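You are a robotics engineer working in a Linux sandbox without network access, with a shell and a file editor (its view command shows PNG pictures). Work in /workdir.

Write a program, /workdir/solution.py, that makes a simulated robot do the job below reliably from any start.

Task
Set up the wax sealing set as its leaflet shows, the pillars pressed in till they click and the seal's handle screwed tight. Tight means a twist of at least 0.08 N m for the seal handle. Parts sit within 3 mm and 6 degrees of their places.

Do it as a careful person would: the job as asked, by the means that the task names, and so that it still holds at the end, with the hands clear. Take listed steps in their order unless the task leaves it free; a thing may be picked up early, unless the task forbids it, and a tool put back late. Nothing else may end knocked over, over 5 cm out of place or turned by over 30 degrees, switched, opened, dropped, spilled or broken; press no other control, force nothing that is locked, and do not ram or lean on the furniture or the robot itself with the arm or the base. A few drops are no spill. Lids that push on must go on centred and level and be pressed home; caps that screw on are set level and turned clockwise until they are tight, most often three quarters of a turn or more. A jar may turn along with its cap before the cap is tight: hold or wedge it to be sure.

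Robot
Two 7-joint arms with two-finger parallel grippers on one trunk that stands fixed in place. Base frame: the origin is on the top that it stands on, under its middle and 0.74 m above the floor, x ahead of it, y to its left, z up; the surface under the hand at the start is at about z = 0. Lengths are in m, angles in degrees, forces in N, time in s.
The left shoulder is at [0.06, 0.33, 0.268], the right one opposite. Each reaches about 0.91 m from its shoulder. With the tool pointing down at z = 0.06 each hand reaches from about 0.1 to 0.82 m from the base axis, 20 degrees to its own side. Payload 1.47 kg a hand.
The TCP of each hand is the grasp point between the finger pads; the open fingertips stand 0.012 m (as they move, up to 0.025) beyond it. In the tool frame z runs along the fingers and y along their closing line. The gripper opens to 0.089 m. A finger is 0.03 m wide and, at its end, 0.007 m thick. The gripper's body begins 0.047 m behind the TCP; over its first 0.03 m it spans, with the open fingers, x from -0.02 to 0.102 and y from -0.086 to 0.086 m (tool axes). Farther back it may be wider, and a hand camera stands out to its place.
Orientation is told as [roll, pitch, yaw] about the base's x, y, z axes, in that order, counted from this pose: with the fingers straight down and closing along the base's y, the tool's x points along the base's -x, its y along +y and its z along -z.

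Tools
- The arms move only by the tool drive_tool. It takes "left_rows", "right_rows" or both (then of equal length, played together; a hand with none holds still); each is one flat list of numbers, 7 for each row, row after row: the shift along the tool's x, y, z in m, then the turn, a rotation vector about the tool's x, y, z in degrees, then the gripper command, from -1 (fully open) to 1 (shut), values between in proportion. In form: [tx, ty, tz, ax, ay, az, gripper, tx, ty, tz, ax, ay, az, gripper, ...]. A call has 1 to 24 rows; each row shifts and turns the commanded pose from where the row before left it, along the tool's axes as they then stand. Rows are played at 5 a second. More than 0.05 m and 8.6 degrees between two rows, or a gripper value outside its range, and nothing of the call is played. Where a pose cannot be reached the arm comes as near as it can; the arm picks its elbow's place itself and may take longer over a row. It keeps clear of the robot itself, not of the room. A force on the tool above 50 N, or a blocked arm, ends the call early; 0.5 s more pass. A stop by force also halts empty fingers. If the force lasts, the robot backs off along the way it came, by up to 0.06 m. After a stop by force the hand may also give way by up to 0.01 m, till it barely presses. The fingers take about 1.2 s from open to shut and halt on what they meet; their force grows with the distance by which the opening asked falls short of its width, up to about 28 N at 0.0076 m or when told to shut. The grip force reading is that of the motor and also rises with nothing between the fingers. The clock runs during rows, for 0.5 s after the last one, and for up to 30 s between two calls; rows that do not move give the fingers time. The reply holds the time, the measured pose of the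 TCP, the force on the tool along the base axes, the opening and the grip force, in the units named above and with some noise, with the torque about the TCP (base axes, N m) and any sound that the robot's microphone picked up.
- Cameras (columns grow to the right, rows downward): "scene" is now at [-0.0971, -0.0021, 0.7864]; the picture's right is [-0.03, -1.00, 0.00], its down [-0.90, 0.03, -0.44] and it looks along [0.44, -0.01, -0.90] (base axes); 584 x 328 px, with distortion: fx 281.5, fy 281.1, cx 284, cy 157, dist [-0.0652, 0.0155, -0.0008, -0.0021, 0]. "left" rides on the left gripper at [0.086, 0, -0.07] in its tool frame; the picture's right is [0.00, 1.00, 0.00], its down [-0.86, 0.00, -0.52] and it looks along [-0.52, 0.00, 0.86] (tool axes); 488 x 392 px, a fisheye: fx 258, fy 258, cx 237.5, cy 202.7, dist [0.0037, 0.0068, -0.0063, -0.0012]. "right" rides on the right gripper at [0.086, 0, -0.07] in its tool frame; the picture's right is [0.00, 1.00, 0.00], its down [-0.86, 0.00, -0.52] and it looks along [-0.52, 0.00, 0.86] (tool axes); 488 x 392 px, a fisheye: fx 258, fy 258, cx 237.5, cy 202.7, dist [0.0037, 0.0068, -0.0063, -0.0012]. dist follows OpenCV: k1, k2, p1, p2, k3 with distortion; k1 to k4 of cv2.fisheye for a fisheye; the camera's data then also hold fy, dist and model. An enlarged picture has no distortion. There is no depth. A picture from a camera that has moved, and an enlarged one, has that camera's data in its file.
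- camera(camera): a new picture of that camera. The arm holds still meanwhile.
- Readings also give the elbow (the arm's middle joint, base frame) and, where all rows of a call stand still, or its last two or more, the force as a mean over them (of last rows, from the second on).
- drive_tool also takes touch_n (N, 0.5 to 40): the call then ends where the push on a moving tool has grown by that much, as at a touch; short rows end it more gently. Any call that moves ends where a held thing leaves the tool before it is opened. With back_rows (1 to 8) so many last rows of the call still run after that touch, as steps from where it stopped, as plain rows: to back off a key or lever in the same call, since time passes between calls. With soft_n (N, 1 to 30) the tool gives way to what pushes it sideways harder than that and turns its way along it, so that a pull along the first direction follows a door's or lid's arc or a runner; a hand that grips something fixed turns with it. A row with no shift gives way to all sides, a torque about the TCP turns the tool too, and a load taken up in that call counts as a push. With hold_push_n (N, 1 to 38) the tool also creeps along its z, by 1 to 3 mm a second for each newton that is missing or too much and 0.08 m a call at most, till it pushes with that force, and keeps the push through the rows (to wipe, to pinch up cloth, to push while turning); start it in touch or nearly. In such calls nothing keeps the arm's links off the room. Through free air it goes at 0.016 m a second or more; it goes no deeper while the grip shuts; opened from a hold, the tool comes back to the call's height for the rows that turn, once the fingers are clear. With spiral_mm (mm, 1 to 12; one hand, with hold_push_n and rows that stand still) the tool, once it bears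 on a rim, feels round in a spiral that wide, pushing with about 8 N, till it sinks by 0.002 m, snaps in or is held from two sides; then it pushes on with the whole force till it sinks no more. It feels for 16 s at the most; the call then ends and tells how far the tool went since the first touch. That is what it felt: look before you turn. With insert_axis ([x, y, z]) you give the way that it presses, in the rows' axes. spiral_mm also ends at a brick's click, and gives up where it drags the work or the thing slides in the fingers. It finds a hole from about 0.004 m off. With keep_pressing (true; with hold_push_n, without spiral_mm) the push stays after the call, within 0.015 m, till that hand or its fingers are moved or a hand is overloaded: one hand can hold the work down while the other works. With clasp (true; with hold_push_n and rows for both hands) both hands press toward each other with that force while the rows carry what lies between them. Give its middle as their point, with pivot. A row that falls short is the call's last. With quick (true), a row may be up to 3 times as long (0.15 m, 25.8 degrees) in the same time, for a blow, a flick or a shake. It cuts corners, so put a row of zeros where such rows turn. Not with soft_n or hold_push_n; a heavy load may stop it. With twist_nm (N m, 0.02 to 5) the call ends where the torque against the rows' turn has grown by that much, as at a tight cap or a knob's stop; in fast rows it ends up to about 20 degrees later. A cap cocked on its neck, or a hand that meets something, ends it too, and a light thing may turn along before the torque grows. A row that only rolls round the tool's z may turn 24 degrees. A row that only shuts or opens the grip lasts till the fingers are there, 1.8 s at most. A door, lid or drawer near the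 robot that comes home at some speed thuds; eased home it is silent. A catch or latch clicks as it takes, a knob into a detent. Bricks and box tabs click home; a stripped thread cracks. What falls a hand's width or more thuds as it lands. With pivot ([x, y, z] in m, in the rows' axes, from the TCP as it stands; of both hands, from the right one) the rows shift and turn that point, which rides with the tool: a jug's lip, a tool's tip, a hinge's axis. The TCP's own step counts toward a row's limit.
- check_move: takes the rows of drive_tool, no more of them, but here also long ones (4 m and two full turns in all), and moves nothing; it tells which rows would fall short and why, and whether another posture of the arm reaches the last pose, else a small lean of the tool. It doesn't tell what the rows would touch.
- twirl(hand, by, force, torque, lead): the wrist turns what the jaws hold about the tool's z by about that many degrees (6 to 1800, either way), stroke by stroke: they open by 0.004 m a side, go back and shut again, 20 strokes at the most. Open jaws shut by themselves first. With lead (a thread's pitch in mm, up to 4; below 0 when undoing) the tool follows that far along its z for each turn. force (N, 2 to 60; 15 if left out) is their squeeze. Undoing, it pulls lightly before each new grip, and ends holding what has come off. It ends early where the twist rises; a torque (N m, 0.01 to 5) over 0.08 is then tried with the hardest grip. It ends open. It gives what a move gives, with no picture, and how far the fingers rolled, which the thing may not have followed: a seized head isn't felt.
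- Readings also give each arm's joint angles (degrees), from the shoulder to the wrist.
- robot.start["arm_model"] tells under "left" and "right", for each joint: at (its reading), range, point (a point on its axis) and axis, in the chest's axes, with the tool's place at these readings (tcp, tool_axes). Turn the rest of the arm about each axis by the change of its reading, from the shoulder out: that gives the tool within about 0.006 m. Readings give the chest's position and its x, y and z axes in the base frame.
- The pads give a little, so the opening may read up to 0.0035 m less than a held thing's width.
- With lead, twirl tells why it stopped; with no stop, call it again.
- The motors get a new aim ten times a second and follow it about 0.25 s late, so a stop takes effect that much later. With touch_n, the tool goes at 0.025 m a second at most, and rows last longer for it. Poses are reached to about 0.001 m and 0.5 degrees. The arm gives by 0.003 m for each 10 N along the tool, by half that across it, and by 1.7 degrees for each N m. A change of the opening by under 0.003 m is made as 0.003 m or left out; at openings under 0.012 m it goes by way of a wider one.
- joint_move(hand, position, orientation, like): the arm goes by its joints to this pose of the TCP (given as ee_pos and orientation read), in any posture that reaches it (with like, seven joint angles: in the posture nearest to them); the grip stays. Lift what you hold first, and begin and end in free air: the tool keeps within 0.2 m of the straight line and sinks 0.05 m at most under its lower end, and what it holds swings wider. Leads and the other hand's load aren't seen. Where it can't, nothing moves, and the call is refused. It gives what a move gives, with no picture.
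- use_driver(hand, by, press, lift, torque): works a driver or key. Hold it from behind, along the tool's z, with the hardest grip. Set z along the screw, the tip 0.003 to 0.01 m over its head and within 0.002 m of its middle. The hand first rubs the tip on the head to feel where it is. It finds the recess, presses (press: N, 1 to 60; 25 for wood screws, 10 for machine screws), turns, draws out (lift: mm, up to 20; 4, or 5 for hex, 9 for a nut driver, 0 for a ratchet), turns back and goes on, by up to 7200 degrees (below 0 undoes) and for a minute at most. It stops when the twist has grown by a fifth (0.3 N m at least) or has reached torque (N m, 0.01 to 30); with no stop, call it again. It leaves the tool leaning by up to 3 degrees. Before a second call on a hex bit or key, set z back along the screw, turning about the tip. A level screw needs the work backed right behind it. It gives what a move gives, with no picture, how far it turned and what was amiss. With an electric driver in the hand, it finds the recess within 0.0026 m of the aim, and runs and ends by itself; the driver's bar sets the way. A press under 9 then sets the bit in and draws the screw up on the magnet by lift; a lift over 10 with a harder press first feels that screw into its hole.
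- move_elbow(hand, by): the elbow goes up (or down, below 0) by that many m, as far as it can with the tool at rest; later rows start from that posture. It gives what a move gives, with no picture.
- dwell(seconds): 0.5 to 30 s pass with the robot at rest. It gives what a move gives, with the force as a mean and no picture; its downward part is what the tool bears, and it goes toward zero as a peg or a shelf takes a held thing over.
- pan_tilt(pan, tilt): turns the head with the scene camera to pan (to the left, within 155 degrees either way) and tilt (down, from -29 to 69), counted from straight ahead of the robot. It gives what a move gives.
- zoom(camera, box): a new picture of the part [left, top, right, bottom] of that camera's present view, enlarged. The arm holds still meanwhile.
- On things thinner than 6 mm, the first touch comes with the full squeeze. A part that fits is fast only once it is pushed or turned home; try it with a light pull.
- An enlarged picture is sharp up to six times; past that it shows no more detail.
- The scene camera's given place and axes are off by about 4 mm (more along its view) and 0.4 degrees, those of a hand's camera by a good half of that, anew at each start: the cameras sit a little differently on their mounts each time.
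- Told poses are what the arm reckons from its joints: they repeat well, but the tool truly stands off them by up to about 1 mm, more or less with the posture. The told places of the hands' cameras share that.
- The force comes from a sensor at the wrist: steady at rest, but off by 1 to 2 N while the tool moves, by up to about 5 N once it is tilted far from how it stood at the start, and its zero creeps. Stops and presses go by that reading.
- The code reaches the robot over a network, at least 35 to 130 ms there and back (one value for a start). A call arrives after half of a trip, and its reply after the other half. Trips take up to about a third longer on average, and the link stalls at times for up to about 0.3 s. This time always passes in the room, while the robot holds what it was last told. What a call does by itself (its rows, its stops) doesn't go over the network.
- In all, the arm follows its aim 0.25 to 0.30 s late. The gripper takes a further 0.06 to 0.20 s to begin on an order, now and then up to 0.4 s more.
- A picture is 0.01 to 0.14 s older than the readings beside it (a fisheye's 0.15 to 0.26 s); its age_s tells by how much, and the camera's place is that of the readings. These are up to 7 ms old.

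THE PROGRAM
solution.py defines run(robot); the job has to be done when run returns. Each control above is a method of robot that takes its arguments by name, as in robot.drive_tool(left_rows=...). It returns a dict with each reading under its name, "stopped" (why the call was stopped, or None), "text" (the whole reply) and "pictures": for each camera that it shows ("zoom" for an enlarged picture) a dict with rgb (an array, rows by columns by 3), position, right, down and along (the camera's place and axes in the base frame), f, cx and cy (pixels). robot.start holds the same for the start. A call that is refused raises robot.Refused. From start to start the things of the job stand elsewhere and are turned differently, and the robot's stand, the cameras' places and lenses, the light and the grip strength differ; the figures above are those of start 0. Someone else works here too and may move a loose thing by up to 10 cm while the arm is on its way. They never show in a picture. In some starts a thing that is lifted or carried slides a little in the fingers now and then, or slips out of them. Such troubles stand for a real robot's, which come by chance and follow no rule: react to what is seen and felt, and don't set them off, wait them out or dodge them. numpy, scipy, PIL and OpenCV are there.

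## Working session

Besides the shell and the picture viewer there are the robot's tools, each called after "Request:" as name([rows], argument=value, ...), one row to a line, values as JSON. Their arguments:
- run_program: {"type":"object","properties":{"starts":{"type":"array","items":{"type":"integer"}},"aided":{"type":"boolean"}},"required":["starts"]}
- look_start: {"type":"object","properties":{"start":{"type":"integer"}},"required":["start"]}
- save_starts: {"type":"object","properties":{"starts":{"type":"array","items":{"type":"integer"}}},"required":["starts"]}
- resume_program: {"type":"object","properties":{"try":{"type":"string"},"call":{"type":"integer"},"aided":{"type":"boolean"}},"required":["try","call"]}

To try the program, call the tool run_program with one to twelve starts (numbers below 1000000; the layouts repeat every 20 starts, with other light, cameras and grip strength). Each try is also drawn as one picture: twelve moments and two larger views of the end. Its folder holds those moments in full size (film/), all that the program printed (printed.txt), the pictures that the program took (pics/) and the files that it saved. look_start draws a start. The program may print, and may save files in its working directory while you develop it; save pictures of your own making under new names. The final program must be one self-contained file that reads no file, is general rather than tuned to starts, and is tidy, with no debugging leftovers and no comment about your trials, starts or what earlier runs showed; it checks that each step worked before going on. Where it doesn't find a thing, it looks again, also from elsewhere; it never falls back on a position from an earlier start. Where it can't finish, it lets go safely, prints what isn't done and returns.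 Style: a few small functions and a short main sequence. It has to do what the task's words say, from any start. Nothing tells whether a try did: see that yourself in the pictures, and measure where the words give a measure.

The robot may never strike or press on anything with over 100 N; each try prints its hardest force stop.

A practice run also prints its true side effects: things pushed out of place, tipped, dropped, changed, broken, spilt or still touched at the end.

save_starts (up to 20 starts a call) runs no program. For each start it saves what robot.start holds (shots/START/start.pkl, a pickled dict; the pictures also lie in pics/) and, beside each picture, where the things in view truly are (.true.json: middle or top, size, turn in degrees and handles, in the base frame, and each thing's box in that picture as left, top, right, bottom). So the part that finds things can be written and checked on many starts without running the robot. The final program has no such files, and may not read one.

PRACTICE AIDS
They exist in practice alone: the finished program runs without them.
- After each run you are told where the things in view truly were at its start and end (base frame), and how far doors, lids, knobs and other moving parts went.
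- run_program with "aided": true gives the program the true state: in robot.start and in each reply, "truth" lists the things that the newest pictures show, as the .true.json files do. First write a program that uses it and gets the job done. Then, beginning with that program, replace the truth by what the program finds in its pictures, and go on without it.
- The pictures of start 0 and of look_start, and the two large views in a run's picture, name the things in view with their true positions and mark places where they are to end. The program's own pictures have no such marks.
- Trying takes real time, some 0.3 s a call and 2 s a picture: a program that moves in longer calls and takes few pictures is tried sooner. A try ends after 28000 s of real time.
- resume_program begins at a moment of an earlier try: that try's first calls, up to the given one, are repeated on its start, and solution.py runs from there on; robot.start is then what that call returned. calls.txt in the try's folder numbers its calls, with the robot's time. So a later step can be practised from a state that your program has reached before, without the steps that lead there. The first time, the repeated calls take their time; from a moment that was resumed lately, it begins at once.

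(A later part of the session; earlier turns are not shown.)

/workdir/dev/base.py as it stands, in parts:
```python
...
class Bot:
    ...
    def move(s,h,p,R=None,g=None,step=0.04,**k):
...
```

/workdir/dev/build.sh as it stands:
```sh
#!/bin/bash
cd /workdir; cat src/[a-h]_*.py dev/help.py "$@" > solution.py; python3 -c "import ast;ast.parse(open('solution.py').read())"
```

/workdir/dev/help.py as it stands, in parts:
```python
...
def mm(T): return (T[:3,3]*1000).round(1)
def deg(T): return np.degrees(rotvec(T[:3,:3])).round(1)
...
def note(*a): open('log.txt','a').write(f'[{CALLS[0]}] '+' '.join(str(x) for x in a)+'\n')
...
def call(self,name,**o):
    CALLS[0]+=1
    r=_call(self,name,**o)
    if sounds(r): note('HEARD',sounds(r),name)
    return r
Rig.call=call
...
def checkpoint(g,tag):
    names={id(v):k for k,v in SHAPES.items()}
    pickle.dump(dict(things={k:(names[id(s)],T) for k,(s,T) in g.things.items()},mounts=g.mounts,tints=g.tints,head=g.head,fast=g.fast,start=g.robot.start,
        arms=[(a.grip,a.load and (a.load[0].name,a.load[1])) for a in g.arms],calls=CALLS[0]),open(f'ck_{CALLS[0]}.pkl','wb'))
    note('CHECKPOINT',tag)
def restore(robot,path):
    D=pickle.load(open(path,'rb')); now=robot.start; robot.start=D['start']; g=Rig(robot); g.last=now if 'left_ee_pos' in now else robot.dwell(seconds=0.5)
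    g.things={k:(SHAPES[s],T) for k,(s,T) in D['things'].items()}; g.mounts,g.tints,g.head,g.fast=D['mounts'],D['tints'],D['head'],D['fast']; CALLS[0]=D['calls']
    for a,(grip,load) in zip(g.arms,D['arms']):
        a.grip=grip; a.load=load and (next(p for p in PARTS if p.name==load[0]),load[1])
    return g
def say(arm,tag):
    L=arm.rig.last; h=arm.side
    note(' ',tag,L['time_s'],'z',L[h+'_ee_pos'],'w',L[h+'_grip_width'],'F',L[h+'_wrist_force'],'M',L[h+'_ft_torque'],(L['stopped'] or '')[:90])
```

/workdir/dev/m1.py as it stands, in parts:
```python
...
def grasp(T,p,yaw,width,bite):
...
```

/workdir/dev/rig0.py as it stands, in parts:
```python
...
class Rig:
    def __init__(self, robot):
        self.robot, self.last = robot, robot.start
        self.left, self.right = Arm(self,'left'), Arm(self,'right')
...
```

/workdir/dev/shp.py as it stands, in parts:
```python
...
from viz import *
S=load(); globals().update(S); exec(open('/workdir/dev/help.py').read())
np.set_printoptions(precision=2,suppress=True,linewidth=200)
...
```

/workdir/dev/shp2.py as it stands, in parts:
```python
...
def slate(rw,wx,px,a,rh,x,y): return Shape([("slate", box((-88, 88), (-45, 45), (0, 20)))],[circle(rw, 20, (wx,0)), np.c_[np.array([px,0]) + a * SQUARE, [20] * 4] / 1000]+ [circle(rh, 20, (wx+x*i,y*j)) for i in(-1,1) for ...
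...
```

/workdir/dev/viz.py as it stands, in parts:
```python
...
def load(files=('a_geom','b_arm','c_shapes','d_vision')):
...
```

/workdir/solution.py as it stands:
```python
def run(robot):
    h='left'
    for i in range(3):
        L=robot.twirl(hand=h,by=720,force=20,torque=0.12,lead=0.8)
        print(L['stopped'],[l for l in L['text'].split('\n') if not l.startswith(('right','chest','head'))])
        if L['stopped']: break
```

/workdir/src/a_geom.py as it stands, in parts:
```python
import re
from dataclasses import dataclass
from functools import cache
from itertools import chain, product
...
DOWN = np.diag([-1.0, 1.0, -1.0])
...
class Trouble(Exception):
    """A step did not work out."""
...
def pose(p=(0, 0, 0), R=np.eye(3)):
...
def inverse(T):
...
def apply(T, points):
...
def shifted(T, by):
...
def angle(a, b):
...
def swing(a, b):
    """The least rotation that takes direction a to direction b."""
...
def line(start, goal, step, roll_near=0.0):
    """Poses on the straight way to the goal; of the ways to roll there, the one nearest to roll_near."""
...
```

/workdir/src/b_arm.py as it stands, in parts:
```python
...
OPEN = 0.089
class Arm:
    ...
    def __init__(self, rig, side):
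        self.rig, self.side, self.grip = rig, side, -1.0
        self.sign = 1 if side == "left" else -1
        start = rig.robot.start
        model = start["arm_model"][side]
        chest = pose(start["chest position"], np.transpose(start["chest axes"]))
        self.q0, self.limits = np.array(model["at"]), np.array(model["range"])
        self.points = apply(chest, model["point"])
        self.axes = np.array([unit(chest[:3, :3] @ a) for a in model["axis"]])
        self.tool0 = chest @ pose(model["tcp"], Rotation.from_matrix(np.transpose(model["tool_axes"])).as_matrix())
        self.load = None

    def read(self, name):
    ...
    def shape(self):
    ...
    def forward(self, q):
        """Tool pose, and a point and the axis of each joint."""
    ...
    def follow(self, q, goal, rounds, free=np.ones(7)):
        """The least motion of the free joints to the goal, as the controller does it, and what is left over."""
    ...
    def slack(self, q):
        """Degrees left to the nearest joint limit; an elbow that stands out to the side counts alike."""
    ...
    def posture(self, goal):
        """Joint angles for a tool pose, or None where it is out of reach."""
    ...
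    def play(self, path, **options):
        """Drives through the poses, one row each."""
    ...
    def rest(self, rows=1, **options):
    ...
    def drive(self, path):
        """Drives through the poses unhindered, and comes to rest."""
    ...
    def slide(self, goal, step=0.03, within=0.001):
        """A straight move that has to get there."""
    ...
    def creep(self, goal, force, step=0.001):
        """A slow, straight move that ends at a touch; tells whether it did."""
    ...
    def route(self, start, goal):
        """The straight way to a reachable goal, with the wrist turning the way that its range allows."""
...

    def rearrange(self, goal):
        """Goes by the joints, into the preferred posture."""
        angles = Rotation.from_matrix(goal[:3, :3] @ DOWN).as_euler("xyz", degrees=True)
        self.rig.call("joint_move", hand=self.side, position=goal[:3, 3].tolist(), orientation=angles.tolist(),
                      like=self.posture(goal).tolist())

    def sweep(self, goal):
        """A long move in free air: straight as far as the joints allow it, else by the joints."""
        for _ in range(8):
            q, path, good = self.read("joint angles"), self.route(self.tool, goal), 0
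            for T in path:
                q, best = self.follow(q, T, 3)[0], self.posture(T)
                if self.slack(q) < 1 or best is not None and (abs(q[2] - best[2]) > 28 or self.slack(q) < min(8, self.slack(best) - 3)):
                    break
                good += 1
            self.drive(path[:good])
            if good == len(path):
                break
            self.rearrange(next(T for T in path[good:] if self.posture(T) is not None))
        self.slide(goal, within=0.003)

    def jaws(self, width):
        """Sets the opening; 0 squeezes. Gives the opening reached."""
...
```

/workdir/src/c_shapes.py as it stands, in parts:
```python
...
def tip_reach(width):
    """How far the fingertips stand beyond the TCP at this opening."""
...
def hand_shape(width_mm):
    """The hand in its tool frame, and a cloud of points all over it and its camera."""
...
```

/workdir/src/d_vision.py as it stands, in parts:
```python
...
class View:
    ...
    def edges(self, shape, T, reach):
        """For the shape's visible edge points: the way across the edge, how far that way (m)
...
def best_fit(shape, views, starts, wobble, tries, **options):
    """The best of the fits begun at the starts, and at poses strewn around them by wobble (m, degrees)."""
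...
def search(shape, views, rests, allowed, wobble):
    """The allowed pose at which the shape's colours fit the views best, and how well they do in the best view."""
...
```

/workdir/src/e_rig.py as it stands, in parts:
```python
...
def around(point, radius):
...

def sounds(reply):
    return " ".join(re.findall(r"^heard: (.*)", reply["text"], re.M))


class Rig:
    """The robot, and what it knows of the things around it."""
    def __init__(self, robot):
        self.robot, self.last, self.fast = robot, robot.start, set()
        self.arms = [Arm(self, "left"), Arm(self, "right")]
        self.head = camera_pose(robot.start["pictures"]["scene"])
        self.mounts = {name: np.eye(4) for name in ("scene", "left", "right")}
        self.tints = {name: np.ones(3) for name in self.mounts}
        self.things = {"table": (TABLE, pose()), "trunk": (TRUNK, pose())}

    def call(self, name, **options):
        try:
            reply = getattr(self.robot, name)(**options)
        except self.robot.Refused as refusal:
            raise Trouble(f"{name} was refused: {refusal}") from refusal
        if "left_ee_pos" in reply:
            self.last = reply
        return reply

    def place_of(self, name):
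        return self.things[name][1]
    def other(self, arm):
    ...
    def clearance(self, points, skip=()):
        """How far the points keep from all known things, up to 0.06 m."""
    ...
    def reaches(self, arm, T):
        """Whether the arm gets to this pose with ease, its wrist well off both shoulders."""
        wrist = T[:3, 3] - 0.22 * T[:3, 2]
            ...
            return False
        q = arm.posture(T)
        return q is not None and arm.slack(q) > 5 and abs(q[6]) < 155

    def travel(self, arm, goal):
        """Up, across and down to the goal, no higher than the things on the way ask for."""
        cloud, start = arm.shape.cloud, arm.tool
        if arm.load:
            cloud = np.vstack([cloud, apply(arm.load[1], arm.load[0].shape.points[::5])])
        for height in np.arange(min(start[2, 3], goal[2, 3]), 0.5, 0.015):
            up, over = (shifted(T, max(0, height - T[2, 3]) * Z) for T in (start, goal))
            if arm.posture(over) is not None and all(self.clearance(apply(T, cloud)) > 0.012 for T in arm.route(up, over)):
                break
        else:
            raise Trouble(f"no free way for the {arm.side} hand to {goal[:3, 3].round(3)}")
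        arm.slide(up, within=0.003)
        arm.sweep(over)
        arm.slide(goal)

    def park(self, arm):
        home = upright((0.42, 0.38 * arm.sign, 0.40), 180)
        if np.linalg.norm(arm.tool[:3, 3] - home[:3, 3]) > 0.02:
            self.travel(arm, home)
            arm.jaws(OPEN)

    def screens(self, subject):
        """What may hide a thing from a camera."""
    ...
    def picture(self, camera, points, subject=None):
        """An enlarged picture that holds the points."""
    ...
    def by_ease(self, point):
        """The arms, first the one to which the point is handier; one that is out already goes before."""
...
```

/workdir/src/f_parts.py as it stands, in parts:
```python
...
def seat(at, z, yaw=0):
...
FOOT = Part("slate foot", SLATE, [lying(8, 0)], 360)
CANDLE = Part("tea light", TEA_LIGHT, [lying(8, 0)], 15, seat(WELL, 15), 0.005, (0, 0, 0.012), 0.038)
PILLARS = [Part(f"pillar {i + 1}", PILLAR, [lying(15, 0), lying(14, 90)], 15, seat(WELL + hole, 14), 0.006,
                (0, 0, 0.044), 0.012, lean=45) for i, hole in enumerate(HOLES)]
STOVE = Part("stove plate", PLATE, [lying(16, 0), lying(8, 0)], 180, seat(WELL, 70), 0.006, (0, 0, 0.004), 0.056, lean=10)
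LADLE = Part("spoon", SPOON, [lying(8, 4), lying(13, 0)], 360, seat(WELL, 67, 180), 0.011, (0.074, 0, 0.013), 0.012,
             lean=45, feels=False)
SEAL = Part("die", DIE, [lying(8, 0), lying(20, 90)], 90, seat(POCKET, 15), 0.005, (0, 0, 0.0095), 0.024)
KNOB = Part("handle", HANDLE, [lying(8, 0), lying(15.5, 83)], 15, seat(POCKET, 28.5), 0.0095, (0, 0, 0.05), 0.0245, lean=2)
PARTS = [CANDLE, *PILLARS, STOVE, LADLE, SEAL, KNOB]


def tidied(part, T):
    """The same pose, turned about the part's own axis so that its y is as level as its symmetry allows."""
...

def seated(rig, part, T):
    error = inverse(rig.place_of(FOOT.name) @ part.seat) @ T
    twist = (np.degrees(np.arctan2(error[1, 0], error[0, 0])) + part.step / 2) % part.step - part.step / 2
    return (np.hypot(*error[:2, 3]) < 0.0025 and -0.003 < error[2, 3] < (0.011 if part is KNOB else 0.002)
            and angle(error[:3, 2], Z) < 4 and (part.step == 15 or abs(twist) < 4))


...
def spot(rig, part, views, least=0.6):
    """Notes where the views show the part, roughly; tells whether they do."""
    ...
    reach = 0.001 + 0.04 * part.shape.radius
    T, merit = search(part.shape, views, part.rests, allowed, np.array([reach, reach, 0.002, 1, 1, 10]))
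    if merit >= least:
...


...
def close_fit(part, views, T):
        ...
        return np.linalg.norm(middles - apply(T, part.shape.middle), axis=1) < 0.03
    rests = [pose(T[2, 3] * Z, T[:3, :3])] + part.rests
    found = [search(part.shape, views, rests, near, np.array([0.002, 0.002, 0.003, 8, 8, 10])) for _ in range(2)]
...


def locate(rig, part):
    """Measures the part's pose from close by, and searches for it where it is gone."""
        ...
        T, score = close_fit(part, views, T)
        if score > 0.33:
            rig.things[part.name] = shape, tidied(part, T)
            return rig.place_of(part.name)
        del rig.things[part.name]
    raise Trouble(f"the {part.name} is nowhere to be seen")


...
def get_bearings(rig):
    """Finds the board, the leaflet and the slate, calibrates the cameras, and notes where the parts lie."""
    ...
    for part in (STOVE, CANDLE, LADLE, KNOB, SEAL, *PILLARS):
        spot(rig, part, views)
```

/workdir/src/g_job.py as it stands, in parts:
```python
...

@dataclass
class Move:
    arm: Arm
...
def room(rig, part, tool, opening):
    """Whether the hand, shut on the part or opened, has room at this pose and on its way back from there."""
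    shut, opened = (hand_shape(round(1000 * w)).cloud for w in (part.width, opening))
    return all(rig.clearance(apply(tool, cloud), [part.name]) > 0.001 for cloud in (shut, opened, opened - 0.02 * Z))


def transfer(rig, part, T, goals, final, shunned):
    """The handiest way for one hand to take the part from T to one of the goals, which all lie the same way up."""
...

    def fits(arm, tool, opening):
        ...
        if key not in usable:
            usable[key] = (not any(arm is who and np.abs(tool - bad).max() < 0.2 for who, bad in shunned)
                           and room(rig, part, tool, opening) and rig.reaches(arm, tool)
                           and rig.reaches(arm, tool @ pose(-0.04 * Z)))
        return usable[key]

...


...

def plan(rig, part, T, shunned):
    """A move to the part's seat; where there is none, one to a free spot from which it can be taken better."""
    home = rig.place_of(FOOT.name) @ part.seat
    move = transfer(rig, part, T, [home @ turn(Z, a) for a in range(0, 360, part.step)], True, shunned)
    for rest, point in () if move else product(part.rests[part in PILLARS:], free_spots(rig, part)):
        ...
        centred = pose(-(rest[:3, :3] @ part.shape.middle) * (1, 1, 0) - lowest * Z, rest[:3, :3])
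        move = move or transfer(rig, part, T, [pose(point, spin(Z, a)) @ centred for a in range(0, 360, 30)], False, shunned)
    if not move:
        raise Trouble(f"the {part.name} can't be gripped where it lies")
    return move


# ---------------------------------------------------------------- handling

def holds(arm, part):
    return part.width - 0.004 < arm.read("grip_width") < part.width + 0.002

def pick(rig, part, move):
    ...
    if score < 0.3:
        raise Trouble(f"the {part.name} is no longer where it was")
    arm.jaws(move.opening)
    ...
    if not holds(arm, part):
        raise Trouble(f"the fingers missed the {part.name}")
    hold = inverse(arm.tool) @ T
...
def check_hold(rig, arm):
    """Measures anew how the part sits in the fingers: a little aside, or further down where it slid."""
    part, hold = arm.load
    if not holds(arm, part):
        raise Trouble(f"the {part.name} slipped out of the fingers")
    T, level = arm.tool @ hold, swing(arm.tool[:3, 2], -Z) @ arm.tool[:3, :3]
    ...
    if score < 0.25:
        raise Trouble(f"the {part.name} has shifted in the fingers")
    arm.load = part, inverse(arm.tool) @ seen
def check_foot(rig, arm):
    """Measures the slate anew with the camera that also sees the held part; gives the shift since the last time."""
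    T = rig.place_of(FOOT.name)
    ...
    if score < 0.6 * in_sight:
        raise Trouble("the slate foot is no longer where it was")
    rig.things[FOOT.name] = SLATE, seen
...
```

```bash
cd /workdir; python3 - <<'EOF'
def sub(p,pairs):
    s=open(p).read()
    for a,b in pairs:
        assert s.count(a)==1,(p,a,s.count(a))
        s=s.replace(a,b)
    open(p,'w').write(s)

sub('src/a_geom.py',[("import re\n","import re\nfrom contextlib import suppress\n")])

sub('src/b_arm.py',[
("        self.load = None\n","        self.load = None          # the part in the fingers, and its pose in the tool's frame\n"),
('''    def rearrange(self, goal):
        """Goes by the joints, into the preferred posture."""
        angles = Rotation.from_matrix(goal[:3, :3] @ DOWN).as_euler("xyz", degrees=True)
        self.rig.call("joint_move", hand=self.side, position=goal[:3, 3].tolist(), orientation=angles.tolist(),
                      like=self.posture(goal).tolist())

    def sweep(self, goal):
        """A long move in free air: straight as far as the joints allow it, else by the joints."""
''','''    def rearrange(self, goal, clear):
        """Goes by the joints into the preferred posture, as high above the goal as the swing needs to be clear."""
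        for lift in np.outer((0, 0.02, 0.04, 0.07, 0.1, 0.15), Z):
            start, end = self.follow(self.read("joint angles"), shifted(self.tool, lift), 10)[0], self.posture(shifted(goal, lift))
            if end is not None and all(clear(self.forward(q)[0]) for q in np.linspace(start, end, 16)):
                self.slide(shifted(self.tool, lift), within=0.003)
                angles = Rotation.from_matrix(goal[:3, :3] @ DOWN).as_euler("xyz", degrees=True)
                self.rig.call("joint_move", hand=self.side, position=(goal[:3, 3] + lift).tolist(),
                              orientation=angles.tolist(), like=end.tolist())
                return
        raise Trouble(f"the {self.side} arm has no room to change its posture")

    def sweep(self, goal, clear):
        """A long move in free air: straight as far as the joints allow it, else by the joints."""
'''),
("if self.posture(T) is not None))\n","if self.posture(T) is not None), clear)\n"),
])

sub('src/e_rig.py',[
("self.robot, self.last, self.fast = robot, robot.start, set()","self.robot, self.last = robot, robot.start"),
('''        self.things = {"table": (TABLE, pose()), "trunk": (TRUNK, pose())}
''','''        self.things = {"table": (TABLE, pose()), "trunk": (TRUNK, pose())}
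        self.placed = []          # the parts that are done
        self.fast = False         # whether the part in work has clicked in or is screwed tight
        self.aim = None           # the arm that moved last, and where to
        self.shunned = []         # such aims as ended in trouble
'''),
('''def sounds(reply):
    return " ".join(re.findall(r"^heard: (.*)", reply["text"], re.M))


''',''),
('''            self.last = reply
''','''            self.last = reply
        for sound in re.findall(r"snap|click|pop", "".join(re.findall(r"^heard: .*", reply["text"], re.M))):
            self.fast = sound != "pop"
'''),
('''        q = arm.posture(T)
        return q is not None and arm.slack(q) > 5''','''        if any(arm is who and np.abs((T - bad)[:3] * (1, 1, 1, 4)).max() < 0.2 for who, bad in self.shunned):
            return False
        q = arm.posture(T)
        return q is not None and arm.slack(q) > 5'''),
('''        cloud, start = arm.shape.cloud, arm.tool
        if arm.load:
            cloud = np.vstack([cloud, apply(arm.load[1], arm.load[0].shape.points[::5])])
        for height in np.arange(min(start[2, 3], goal[2, 3]), 0.5, 0.015):
            up, over = (shifted(T, max(0, height - T[2, 3]) * Z) for T in (start, goal))
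            if arm.posture(over) is not None and all(self.clearance(apply(T, cloud)) > 0.012 for T in arm.route(up, over)):
                break
''','''        cloud, start, self.aim = arm.shape.cloud, arm.tool, (arm, goal)
        if arm.load:
            cloud = np.vstack([cloud, apply(arm.load[1], arm.load[0].shape.points[::5])])

        def clear(T, margin=0.008):
            return apply(T, cloud)[:, 2].min() > margin + 0.03 and self.clearance(apply(T, cloud)) > margin

        for height in np.arange(min(start[2, 3], goal[2, 3]), 0.5, 0.015):
            up, over = (shifted(T, max(0, height - T[2, 3]) * Z) for T in (start, goal))
            if arm.posture(over) is not None and all(clear(T, 0.013) for T in [up] + arm.route(up, over)):
                break
'''),
("arm.sweep(over)","arm.sweep(over, clear)"),
('''            self.travel(arm, home)
            arm.jaws(OPEN)
''','''            self.travel(arm, home)
        if not arm.load:
            arm.jaws(OPEN)
'''),
])

sub('src/f_parts.py',[
("seat(WELL, 70), 0.006,","seat(WELL, 68.4), 0.007,"),
("seat(WELL, 67, 180), 0.011","seat(WELL, 66.2, 180), 0.011"),
("seat(POCKET, 15), 0.005,","seat(POCKET, 16), 0.004,"),
("seat(POCKET, 28.5), 0.0095,","seat(POCKET, 34), 0.005,"),
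("PARTS = [CANDLE, *PILLARS, STOVE, LADLE, SEAL, KNOB]\n","PARTS = [CANDLE, *PILLARS, STOVE, LADLE, SEAL, KNOB]\nTHREAD, PITCH = 0.004, 0.001      # the handle is screwed down this far below its seat\n"),
('''def seated(rig, part, T):
    error = inverse(rig.place_of(FOOT.name) @ part.seat) @ T
    twist = (np.degrees(np.arctan2(error[1, 0], error[0, 0])) + part.step / 2) % part.step - part.step / 2
    return (np.hypot(*error[:2, 3]) < 0.0025 and -0.003 < error[2, 3] < (0.011 if part is KNOB else 0.002)
            and angle(error[:3, 2], Z) < 4 and (part.step == 15 or abs(twist) < 4))
''','''def off_seat(rig, part):
    """The part's pose, told from its seat."""
    return inverse(rig.place_of(FOOT.name) @ part.seat) @ rig.place_of(part.name)


def seated(rig, part):
    error = off_seat(rig, part)
    twist = (np.degrees(np.arctan2(error[1, 0], error[0, 0])) + part.step / 2) % part.step - part.step / 2
    return (np.hypot(*error[:2, 3]) < 0.0025 and -0.003 - THREAD * (part is KNOB) < error[2, 3] < 0.0022
            and angle(error[:3, 2], Z) < 4.5 and (part.step == 15 or abs(twist) < 5))


def remember(rig, part, T):
    """Notes a part's pose; the slate takes along what stands on it."""
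    rig.things[part.name] = part.shape, tidied(part, T)
    for rider in rig.placed if part is FOOT else ():
        rig.things[rider.name] = rider.shape, T @ rider.seat


def ways_to_lie(part):
    """The part's rests on the board, mostly, and on the bare top and on the slate."""
    return [shifted(rest, z * Z) for rest in part.rests for z in (0, 0, -0.008, 0.02 * (part is not FOOT))]
'''),
("search(part.shape, views, part.rests, allowed,","search(part.shape, views, ways_to_lie(part), allowed,"),
("rests = [pose(T[2, 3] * Z, T[:3, :3])] + part.rests","rests = [pose(T[2, 3] * Z, T[:3, :3])] * 4 + ways_to_lie(part)"),
('''        if score > 0.33:
            rig.things[part.name] = shape, tidied(part, T)
            return rig.place_of(part.name)
''','''        note('fit', part.name, mm(T), round(angle(T[:3, 2], Z), 1), round(score, 2))
        if score > 0.33:
            return remember(rig, part, T)
'''),
])

s=open('src/g_job.py').read()
s=s[:s.index("# ---------------------------------------------------------------- handling")]
open('src/g_job.py','w').write(s.rstrip()+"\n")
sub('src/g_job.py',[
('''    return all(rig.clearance(apply(tool, cloud), [part.name]) > 0.001 for cloud in (shut, opened, opened - 0.02 * Z))
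''','''    ways = [(tool, shut), (tool, opened), (tool, opened - 0.02 * Z)] + [(shifted(tool, z * Z), opened - 0.04 * Z) for z in (0, 0.05)]
    return all(rig.clearance(apply(T, cloud), [part.name]) > 0.001 for T, cloud in ways)
'''),
("def transfer(rig, part, T, goals, final, shunned):","def transfer(rig, part, T, goals, final):"),
('''            usable[key] = (not any(arm is who and np.abs(tool - bad).max() < 0.2 for who, bad in shunned)
                           and room(rig, part, tool, opening) and rig.reaches(arm, tool)
                           and rig.reaches(arm, tool @ pose(-0.04 * Z)))
''','''            usable[key] = room(rig, part, tool, opening) and all(rig.reaches(arm, tool @ pose(-d * Z)) for d in (0, 0.04))
'''),
("def plan(rig, part, T, shunned):","def plan(rig, part):"),
("    home = rig.place_of(FOOT.name) @ part.seat\n","    T, home = rig.place_of(part.name), rig.place_of(FOOT.name) @ part.seat\n"),
("True, shunned)","True)"),("False, shunned)","False)"),
('''    if not move:
        raise''','''    if not move:
        rig.shunned.clear()
        raise'''),
])
EOF
cat > src/h_main.py <<'EOF'


# ---------------------------------------------------------------- handling

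def holds(arm, part):
    return part.width - 0.004 < arm.read("grip_width") < part.width + 0.002


def withdraw(arm, opening):
    arm.jaws(opening)
    arm.slide(arm.tool @ pose(-0.035 * Z), step=0.01, within=0.003)


def grip(rig, part, arm, grasp, opening):
    """Takes hold of the part, after a last look from just above it."""
    T = rig.place_of(part.name)
    rig.park(rig.other(arm))
    arm.jaws(opening)
    rig.travel(arm, T @ grasp @ pose(-0.04 * Z))
    view = rig.picture(arm.side, around(apply(T, part.shape.middle), part.shape.radius + 0.01), part.name)
    seen, score = fit(part.shape, [view], T, (0.002, 0.002, 1e-5, 0.01, 0.01, 0.3), 0.003)
    note('last look', mm(inverse(T) @ seen), round(score, 2), round(view.edges(part.shape, seen, 0.001)[4].sum(), 2))
    if score < 0.3 * view.edges(part.shape, seen, 0.001)[4].sum():
        rig.aim = None
        raise Trouble(f"the {part.name} is no longer where it was")
    tool = seen @ grasp
    arm.slide(tool @ pose(-0.03 * Z), within=0.0005)
    if not arm.creep(tool, 5, 0.002) or np.linalg.norm((arm.tool - tool)[:3, 3]) < 0.0015:
        arm.jaws(0)
    say(arm, 'gripped')
    if not holds(arm, part):
        withdraw(arm, opening)
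        raise Trouble(f"the fingers missed the {part.name}")
    hold = inverse(arm.tool) @ seen
    squared = swing(hold[:3, :3] @ grasp[:3, 1], Y) @ hold[:3, :3]
    arm.load, arm.source = (part, pose(apply(hold, part.pinch) * (1, 0, 1) - squared @ part.pinch, squared)), arm.tool
    del rig.things[part.name]


def let_go(rig, arm):
    part, hold = arm.load
    rig.things[part.name], arm.load = (part.shape, arm.tool @ hold), None
    withdraw(arm, part.width + 0.009)


def check_hold(rig, arm):
    """Measures anew how the part sits in the fingers: a little aside, or further down where it slid."""
    part, hold = arm.load
    if not holds(arm, part):
        raise Trouble(f"the {part.name} slipped out of the fingers")
    T, level = arm.tool @ hold, swing(arm.tool[:3, 2], -Z) @ arm.tool[:3, :3]
    views = [rig.picture(arm.side, around(apply(T, part.shape.middle), part.shape.radius + 0.01), part.name)]
    seen, score = fit(part.shape, views, T, (0.002, 0.0003, 1e-5, 0.01, 0.01, 0.01), 0.002, level)
    slid, better = best_fit(part.shape, views, [shifted(T, -d * Z) for d in (0, 0.004, 0.008)], 0, 0,
                            doubt=(0.0001, 0.0003, 0.005, 0.01, 5, 0.01), axes=level)
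    note('hold', mm(inverse(T) @ seen), round(score, 2), 'slid', mm(inverse(T) @ slid), deg(inverse(T) @ slid), round(better, 2))
    if better > score + 0.1 or np.linalg.norm((seen - T)[:3, 3]) > 0.0015:
        seen, score = slid, better
    if score < 0.25:
        raise Trouble(f"the {part.name} has shifted in the fingers")
    arm.load = part, inverse(arm.tool) @ seen


def check_foot(rig, arm):
    """Measures the slate anew with the camera that also sees the held part; gives the shift since the last time."""
    T = rig.place_of(FOOT.name)
    view = rig.picture(arm.side, apply(T, SLATE.corners), FOOT.name)
    seen, score = fit(SLATE, [view], T, (0.005, 0.005, 1e-5, 0.01, 0.01, 3))
    note('foot', mm(inverse(T) @ seen), round(score, 2), round(view.edges(SLATE, seen, 0.001)[4].sum(), 2))
    if score < 0.6 * view.edges(SLATE, seen, 0.001)[4].sum():
        rig.doubted = True
        raise Trouble("the slate foot is no longer where it was")
    remember(rig, FOOT, seen)
    return seen @ inverse(T)


def lower(rig, part, move):
    """Brings the held part over its goal and down into it, feeling for the hole where it lands on the rim."""
    arm, entry, feels = move.arm, part.entry * move.final, part.feels and move.final
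    rig.travel(arm, shifted(move.goal @ inverse(arm.load[1]), (entry + 0.014) * Z))
    check_hold(rig, arm)
    goal = check_foot(rig, arm) @ move.goal if move.final else move.goal
    tool = goal @ inverse(arm.load[1])
    arm.slide(shifted(tool, (entry + 0.004) * Z), within=0.0003)
    arm.creep(shifted(tool, -0.003 * part.feels * Z), 7 if feels else 3)
    note('touch', mm(inverse(goal) @ arm.tool @ arm.load[1]), arm.read('wrist_force'))
    if feels and holds(arm, part) and (arm.tool - tool)[2, 3] > 0.0022:
        r = arm.rest(5, hold_push_n=8, spiral_mm=3, insert_axis=(-arm.tool[2, :3]).tolist())
        note('spiral', mm(inverse(goal) @ arm.tool @ arm.load[1]), str(r['stopped'])[:70])
    if not holds(arm, part):
        raise Trouble(f"the {part.name} slipped out of the fingers")


def carry(rig, part):
    """Takes the part to its seat, or a step towards it."""
    move, rig.fast = plan(rig, part), False
    note('plan', move.arm.side, move.final, mm(move.grasp), deg(move.grasp @ pose(R=DOWN)), round(move.opening, 3), mm(move.goal))
    grip(rig, part, move.arm, move.grasp, move.opening)
    move.arm.slide(shifted(move.arm.tool, (0.006 + part.entry) * Z), step=0.005, within=0.003)
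    lower(rig, part, move)
    if part is KNOB and move.final:
        screw(rig, move.arm)
    let_go(rig, move.arm)


def recover(rig, arm):
    """After a mishap: puts back what the hand still holds, or notes where it fell, and gets clear."""
    if arm.load and holds(arm, arm.load[0]):
        with suppress(Trouble):
            rig.travel(arm, shifted(arm.source, 0.025 * Z))
        arm.creep(arm.source if np.linalg.norm((arm.tool - arm.source)[:2, 3]) < 0.01 else shifted(arm.tool, -arm.tool[2, 3] * Z), 3)
        let_go(rig, arm)
    elif arm.load:
        (part, hold), arm.load = arm.load, None
        rig.things[part.name] = part.shape, pose((arm.tool @ hold)[:3, 3] * (1, 1, 0)) @ part.rests[-1]
    rig.park(arm)


# ---------------------------------------------------------------- fastening

def from_above(rig, part, point, opening):
    """An arm and a pose with the fingers straight down at the point."""
    for arm in rig.by_ease(point):
        for tool in sorted((upright(point, yaw) for yaw in range(0, 360, 30)), key=lambda T: -arm.tool[:3, 0] @ T[:3, 0]):
            if rig.reaches(arm, tool) and rig.clearance(apply(tool, hand_shape(opening).cloud), [part.name]) > 0.001:
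                return arm, tool
    rig.shunned.clear()
    raise Trouble(f"no hand gets over the {part.name}")


def press(rig, part):
    """Pushes a pillar down with shut fingers until it clicks. The arm gives sideways under load, which would
    cock the pillar, so each step also takes that drift back."""
    arm, tool = from_above(rig, part, apply(rig.place_of(part.name), (0.062 + tip_reach(0)) * Z), 0)
    rig.park(rig.other(arm))
    arm.jaws(0)
    rig.travel(arm, shifted(tool, 0.015 * Z))
    arm.slide(shifted(tool, 0.004 * Z), within=0.0005)
    if not arm.creep(shifted(tool, -0.004 * Z), 3):
        raise Trouble(f"the fingers missed the top of {part.name}")
    start, zero, steps = arm.tool, arm.read("wrist_force")[2], []
    while not rig.fast and arm.read("wrist_force")[2] - zero < 42 and len(steps) < 40:
        steps.append((start - arm.tool)[:3, 3] * (1, 1, 0) - 0.0015 * Z)
        if arm.play([shifted(arm.tool, steps[-1])] * 3)["stopped"]:
            steps = []
            break
    note('pressed', len(steps), arm.read('wrist_force'), mm(inverse(start) @ arm.tool), rig.fast)
    arm.drive(line(arm.tool, shifted(arm.tool, 0.015 * Z - sum(steps)), 0.005))
    if not rig.fast:
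        raise Trouble(f"{part.name} did not click")


def screw(rig, arm):
    """Turns the handle on until the twist rises, and then tries it once more."""
    stops = 0
    for _ in range(5):
        reply = rig.call("twirl", hand=arm.side, by=90 if stops else 1620, force=20, torque=0.14, lead=1000 * PITCH)
        note('twirl', reply['stopped'], reply.get('fingers rolled'), reply.get('strokes'), arm.read('ee_pos'), arm.read('wrist_force'))
        arm.grip = 1 - 2 * float(arm.read("grip_width")) / OPEN
        stops = stops + 1 if "twist" in (reply["stopped"] or "") else 0
        if stops == 2:
            rig.fast = True
            return


def fasten(rig, part):
    """Presses or screws a seated part home where it needs that; tells whether it is done."""
    if part in PILLARS and not rig.fast:
        press(rig, part)
    if part is KNOB and not (rig.fast and off_seat(rig, part)[2, 3] < 0.0017 - THREAD):
        T, rig.fast = rig.place_of(part.name), False
        arm, tool = from_above(rig, part, apply(T, part.pinch) + (tip_reach(part.width) - 0.01) * Z, 40)
        grip(rig, part, arm, inverse(T) @ tool, 0.04)
        screw(rig, arm)
        let_go(rig, arm)
        return False
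    return True


# ---------------------------------------------------------------- the job

def in_place(rig, part):
    """Looks whether the part sits in its seat; where it seems just off, the slate may have moved instead."""
    locate(rig, part)
    if rig.doubted or not seated(rig, part) and np.linalg.norm(off_seat(rig, part)[:3, 3]) < 0.015:
        locate(rig, FOOT)
        rig.doubted = False
    note('==', part.name, 'seat', mm(off_seat(rig, part)), deg(off_seat(rig, part)), seated(rig, part))
    return seated(rig, part)


def persist(rig, step, what):
    """Repeats a step, getting clear after each mishap, until it tells that it is done."""
    rig.shunned, rig.fast = [], False
    for _ in range(9):
        try:
            if step():
                return
        except Trouble as trouble:
            print(f"{what}: {trouble}; trying again")
            note('TROUBLE', what, trouble)
            rig.shunned += [rig.aim] if rig.aim else []
            for arm in rig.arms:
                with suppress(Trouble):
                    recover(rig, arm)
    raise Trouble(f"{what} did not work out")


def install(rig, part):
    def step():
        return fasten(rig, part) if in_place(rig, part) else carry(rig, part)
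    rig.placed = [other for other in rig.placed if other is not part]
    checkpoint(rig, part.name)
    persist(rig, step, f"putting in the {part.name}")
    rig.placed.append(part)


def run(robot):
    rig = Rig(robot)
    try:
        persist(rig, lambda: get_bearings(rig), "finding the set")
        for part in PARTS:
            install(rig, part)
        if not in_place(rig, LADLE):
            install(rig, STOVE)
            install(rig, LADLE)
        print("The set stands as its leaflet shows.")
    except Trouble as trouble:
        print(f"Gave up, as {trouble}. Not done:", ", ".join(part.name for part in PARTS if part not in rig.placed) or "the last check")
    for arm in rig.arms:
        with suppress(Trouble):
            recover(rig, arm)
EOF
python3 - <<'EOF'
def sub(p,pairs):
    s=open(p).read()
    for a,b in pairs:
        assert s.count(a)==1,(p,a,s.count(a))
        s=s.replace(a,b)
    open(p,'w').write(s)
sub('/workdir/src/f_parts.py',[("@dataclass\nclass Part","@dataclass(eq=False)\nclass Part"),
("        spot(rig, part, views)\n","        spot(rig, part, views)\n    note('bearings', {k: (*mm(v[1]).round().astype(int).tolist(), round(np.degrees(np.arctan2(v[1][1, 0], v[1][0, 0])))) for k, v in rig.things.items()})\n    return True\n")])
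sub('/workdir/src/e_rig.py',[("        self.aim = None ","        self.doubted = False      # whether the slate seems to have moved\n        self.aim = None ")])
sub('/workdir/src/b_arm.py',[("in the tool's frame\n","in the tool's frame\n        self.source = None        # the tool's pose when it took that part\n")])
sub('/workdir/dev/help.py',[("    if sounds(r): note('HEARD',sounds(r),name)\n","    h=re.findall(r'^heard: .*',r['text'],re.M)\n    if h: note('HEARD',h,name)\n    if r.get('stopped') and 'changed by as much' not in r['stopped']: note('STOP',name,r['stopped'][:200])\n"),
("fast=g.fast,","fast=g.fast,placed=[p.name for p in g.placed],"),
("; CALLS[0]=D['calls']","; CALLS[0]=D['calls']; g.placed=[p for p in PARTS if p.name in D['placed']]"),
("    note('CHECKPOINT',tag)","    note('CHECKPOINT',tag,g.last['time_s'],'cpu',round(time.process_time()))")])
EOF
echo > dev/none.py; dev/build.sh dev/none.py; python3 -m pyflakes solution.py 2>/dev/null | head; python3 -c "import solution"
```

```text
(no output)
```

```bash
cd /workdir; python3 - <<'EOF'
p='src/h_main.py'; s=open(p).read()
a='''        locate(rig, FOOT)
        rig.doubted = False
'''
b='''        seen = rig.things[part.name]
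        locate(rig, FOOT)
        rig.things[part.name], rig.doubted = seen, False
'''
assert a in s
open(p,'w').write(s.replace(a,b))
EOF
dev/build.sh dev/none.py
```

```text
(no output)
```

Request:
run_program(starts=[1,2,9,12])

```text
start 1: the program ran to its end; ended at 939 s after 463 calls; force stops 0; side effects: none; picture: runs/023_start1/film.png
truly, at the start (base frame, m): slate foot middle [0.312, -0.04, 0.018], turned 83.0 degrees; tea light middle [0.207, -0.002, 0.016], turned -116.0 degrees; stove plate middle [0.206, 0.187, 0.02], turned -89.0 degrees; melting spoon middle [0.312, -0.246, 0.023], turned -89.0 degrees; seal die middle [0.164, -0.288, 0.02], turned -121.0 degrees; brass pillar middle [0.305, 0.224, 0.046], turned -89.0 degrees; brass pillar middle [0.306, 0.179, 0.046], turned -89.0 degrees; brass pillar middle [0.306, 0.134, 0.046], turned -89.0 degrees; brass pillar middle [0.307, 0.089, 0.046], turned -89.0 degrees; seal handle middle [0.271, -0.364, 0.015], turned -32.0 degrees; sealing leaflet middle [0.513, 0.015, 0.133], turned -88.0 degrees; sealing project board middle [0.249, -0.047, 0.012], turned -89.0 degrees; painting cloth middle [0.261, 0.457, 0.02], its own corners [[0.243, 0.454, 0.001], [0.202, 0.376, 0.007], [0.306, 0.427, 0.001], [0.356, 0.563, 0.018]], 29% lying open
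truly, at the end (base frame, m): slate foot middle [0.31, -0.04, 0.018], turned 81.0 degrees; tea light middle [0.306, -0.074, 0.031], turned -119.0 degrees; stove plate middle [0.306, -0.074, 0.08], turned -98.0 degrees; melting spoon middle [0.301, -0.114, 0.083], turned -98.0 degrees; seal die middle [0.319, 0.017, 0.036], turned -98.0 degrees; brass pillar middle [0.329, -0.045, 0.052], turned -78.0 degrees; brass pillar middle [0.282, -0.103, 0.052], turned -82.0 degrees; brass pillar middle [0.319, -0.109, 0.052], turned -72.0 degrees; brass pillar middle [0.291, -0.04, 0.052], turned 105.0 degrees; seal handle middle [0.319, 0.017, 0.071], turned -89.0 degrees; painting cloth middle [0.261, 0.457, 0.02], its own corners [[0.243, 0.454, 0.001], [0.202, 0.376, 0.007], [0.306, 0.427, 0.001], [0.356, 0.563, 0.018]], 29% lying open
putting in the stove plate: the stove plate can't be gripped where it lies; trying again
The set stands as its leaflet shows.

start 2: the program ran to its end; ended at 1236 s after 600 calls; force stops 0; side effects: none; picture: runs/023_start2/film.png
truly, at the start (base frame, m): slate foot middle [0.303, 0.017, 0.018], turned 141.0 degrees; tea light middle [0.162, -0.035, 0.013], turned -47.0 degrees; stove plate middle [0.254, 0.26, 0.02], turned -90.0 degrees; melting spoon middle [0.338, -0.187, 0.015], turned -46.0 degrees; seal die middle [0.312, -0.301, 0.015], turned -153.0 degrees; brass pillar middle [0.354, 0.296, 0.046], turned -90.0 degrees; brass pillar middle [0.354, 0.251, 0.046], turned -90.0 degrees; brass pillar middle [0.354, 0.206, 0.046], turned -90.0 degrees; brass pillar middle [0.354, 0.161, 0.046], turned -90.0 degrees; seal handle middle [0.219, -0.201, 0.019], turned -29.0 degrees; sealing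 leaflet middle [0.534, 0.008, 0.133], turned -92.0 degrees; sealing project board middle [0.294, 0.026, 0.012], turned -90.0 degrees; painting cloth middle [0.311, 0.507, 0.02], its own corners [[0.293, 0.504, 0.001], [0.252, 0.426, 0.007], [0.356, 0.477, 0.001], [0.406, 0.613, 0.018]], 29% lying open
truly, at the end (base frame, m): slate foot middle [0.3, 0.016, 0.018], turned 139.0 degrees; tea light middle [0.324, -0.006, 0.031], turned -126.0 degrees; stove plate middle [0.326, -0.006, 0.08], turned 139.0 degrees; melting spoon middle [0.355, -0.033, 0.083], turned -42.0 degrees; seal die middle [0.256, 0.055, 0.036], turned -131.0 degrees; brass pillar middle [0.289, 0.001, 0.052], turned -83.0 degrees; brass pillar middle [0.314, 0.029, 0.052], turned -80.0 degrees; brass pillar middle [0.337, -0.041, 0.052], turned -79.0 degrees; brass pillar middle [0.362, -0.013, 0.052], turned -35.0 degrees; seal handle middle [0.256, 0.055, 0.071], turned -58.0 degrees; painting cloth middle [0.311, 0.507, 0.02], its own corners [[0.293, 0.504, 0.001], [0.252, 0.426, 0.007], [0.356, 0.477, 0.001], [0.406, 0.613, 0.018]], 29% lying open
putting in the stove plate: the stove plate can't be gripped where it lies; trying again
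putting in the stove plate: the stove plate can't be gripped where it lies; trying again
putting in the spoon: the slate foot is no longer where it was; trying again
The set stands as its leaflet shows.

start 9: the program ran to its end; ended at 1062 s after 457 calls; force stops 0; side effects: none; picture: runs/023_start9/film.png
truly, at the start (base frame, m): slate foot middle [0.297, -0.146, 0.018], turned 67.0 degrees; tea light middle [0.108, -0.172, 0.012], turned 127.0 degrees; stove plate middle [0.204, 0.11, 0.02], turned -90.0 degrees; melting spoon middle [0.372, -0.319, 0.009], turned -93.0 degrees; seal die middle [0.202, -0.318, 0.02], turned 99.0 degrees; brass pillar middle [0.304, 0.146, 0.046], turned -90.0 degrees; brass pillar middle [0.304, 0.101, 0.046], turned -90.0 degrees; brass pillar middle [0.304, 0.056, 0.046], turned -90.0 degrees; brass pillar middle [0.304, 0.011, 0.046], turned -90.0 degrees; seal handle middle [0.236, -0.476, 0.011], turned 141.0 degrees; sealing leaflet middle [0.519, -0.089, 0.133], turned -91.0 degrees; sealing project board middle [0.244, -0.124, 0.012], turned -90.0 degrees
truly, at the end (base frame, m): slate foot middle [0.295, -0.15, 0.018], turned 66.0 degrees; tea light middle [0.28, -0.182, 0.031], turned -168.0 degrees; stove plate middle [0.28, -0.181, 0.08], turned -115.0 degrees; melting spoon middle [0.372, -0.319, 0.009], turned -93.0 degrees; seal die middle [0.202, -0.318, 0.02], turned 99.0 degrees; brass pillar middle [0.311, -0.16, 0.052], turned -87.0 degrees; brass pillar middle [0.276, -0.144, 0.052], turned -85.0 degrees; brass pillar middle [0.285, -0.218, 0.052], turned -90.0 degrees; brass pillar middle [0.25, -0.203, 0.052], turned -89.0 degrees; seal handle middle [0.236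, -0.476, 0.011], turned 141.0 degrees; painting cloth middle [0.261, 0.357, 0.02], its own corners [[0.243, 0.354, 0.001], [0.202, 0.276, 0.007], [0.306, 0.327, 0.001], [0.355, 0.463, 0.018]], 29% lying open; address label middle [0.237, 0.582, 0.075], turned -90.0 degrees; label feeder middle [0.275, 0.582, 0.038], turned -90.0 degrees; sealing leaflet middle [0.519, -0.089, 0.133], turned -91.0 degrees
putting in the tea light: the tea light is no longer where it was; trying again
putting in the spoon: the spoon can't be gripped where it lies; trying again
putting in the spoon: the spoon can't be gripped where it lies; trying again
putting in the spoon: the spoon can't be gripped where it lies; trying again
putting in the spoon: the spoon can't be gripped where it lies; trying again
putting in the spoon: the spoon can't be gripped where it lies; trying again
putting in the spoon: the spoon can't be gripped where it lies; trying again
putting in the spoon: the spoon can't be gripped where it lies; trying again
putting in the spoon: the spoon can't be gripped where it lies; trying again
putting in the spoon: the spoon can't be gripped where it lies; trying again
Gave up, as putting in the spoon did not work out. Not done: spoon, die, handle

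start 12: the program ran to its end; ended at 1016 s after 509 calls; force stops 0; side effects: none; picture: runs/023_start12/film.png
truly, at the start (base frame, m): slate foot middle [0.252, -0.095, 0.018], turned -36.0 degrees; tea light middle [0.402, 0.226, 0.008], turned 85.0 degrees; stove plate middle [0.204, 0.16, 0.02], turned -90.0 degrees; melting spoon middle [0.304, -0.274, 0.023], turned -90.0 degrees; seal die middle [0.238, -0.395, 0.016], turned -161.0 degrees; brass pillar middle [0.304, 0.196, 0.046], turned -90.0 degrees; brass pillar middle [0.304, 0.151, 0.046], turned -90.0 degrees; brass pillar middle [0.304, 0.106, 0.046], turned -90.0 degrees; brass pillar middle [0.304, 0.061, 0.046], turned -90.0 degrees; seal handle middle [0.168, -0.253, 0.019], turned -117.0 degrees; sealing leaflet middle [0.498, -0.062, 0.133], turned -88.0 degrees; sealing project board middle [0.244, -0.074, 0.012], turned -90.0 degrees
truly, at the end (base frame, m): slate foot middle [0.252, -0.095, 0.018], turned -36.0 degrees; tea light middle [0.225, -0.075, 0.031], turned 171.0 degrees; stove plate middle [0.225, -0.075, 0.08], turned 144.0 degrees; melting spoon middle [0.194, -0.052, 0.083], turned 144.0 degrees; seal die middle [0.299, -0.129, 0.036], turned -36.0 degrees; brass pillar middle [0.262, -0.079, 0.052], turned -100.0 degrees; brass pillar middle [0.21, -0.041, 0.052], turned -92.0 degrees; brass pillar middle [0.239, -0.109, 0.052], turned 97.0 degrees; brass pillar middle [0.188, -0.072, 0.052], turned 77.0 degrees; seal handle middle [0.299, -0.129, 0.071], turned -99.0 degrees; painting cloth middle [0.261, 0.407, 0.02], its own corners [[0.243, 0.404, 0.001], [0.202, 0.326, 0.007], [0.306, 0.377, 0.001], [0.355, 0.513, 0.018]], 29%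 lying open
The set stands as its leaflet shows.
```

```bash
cd /workdir; ls runs | tail -4
```

```text
023_start1
023_start12
023_start2
023_start9
```

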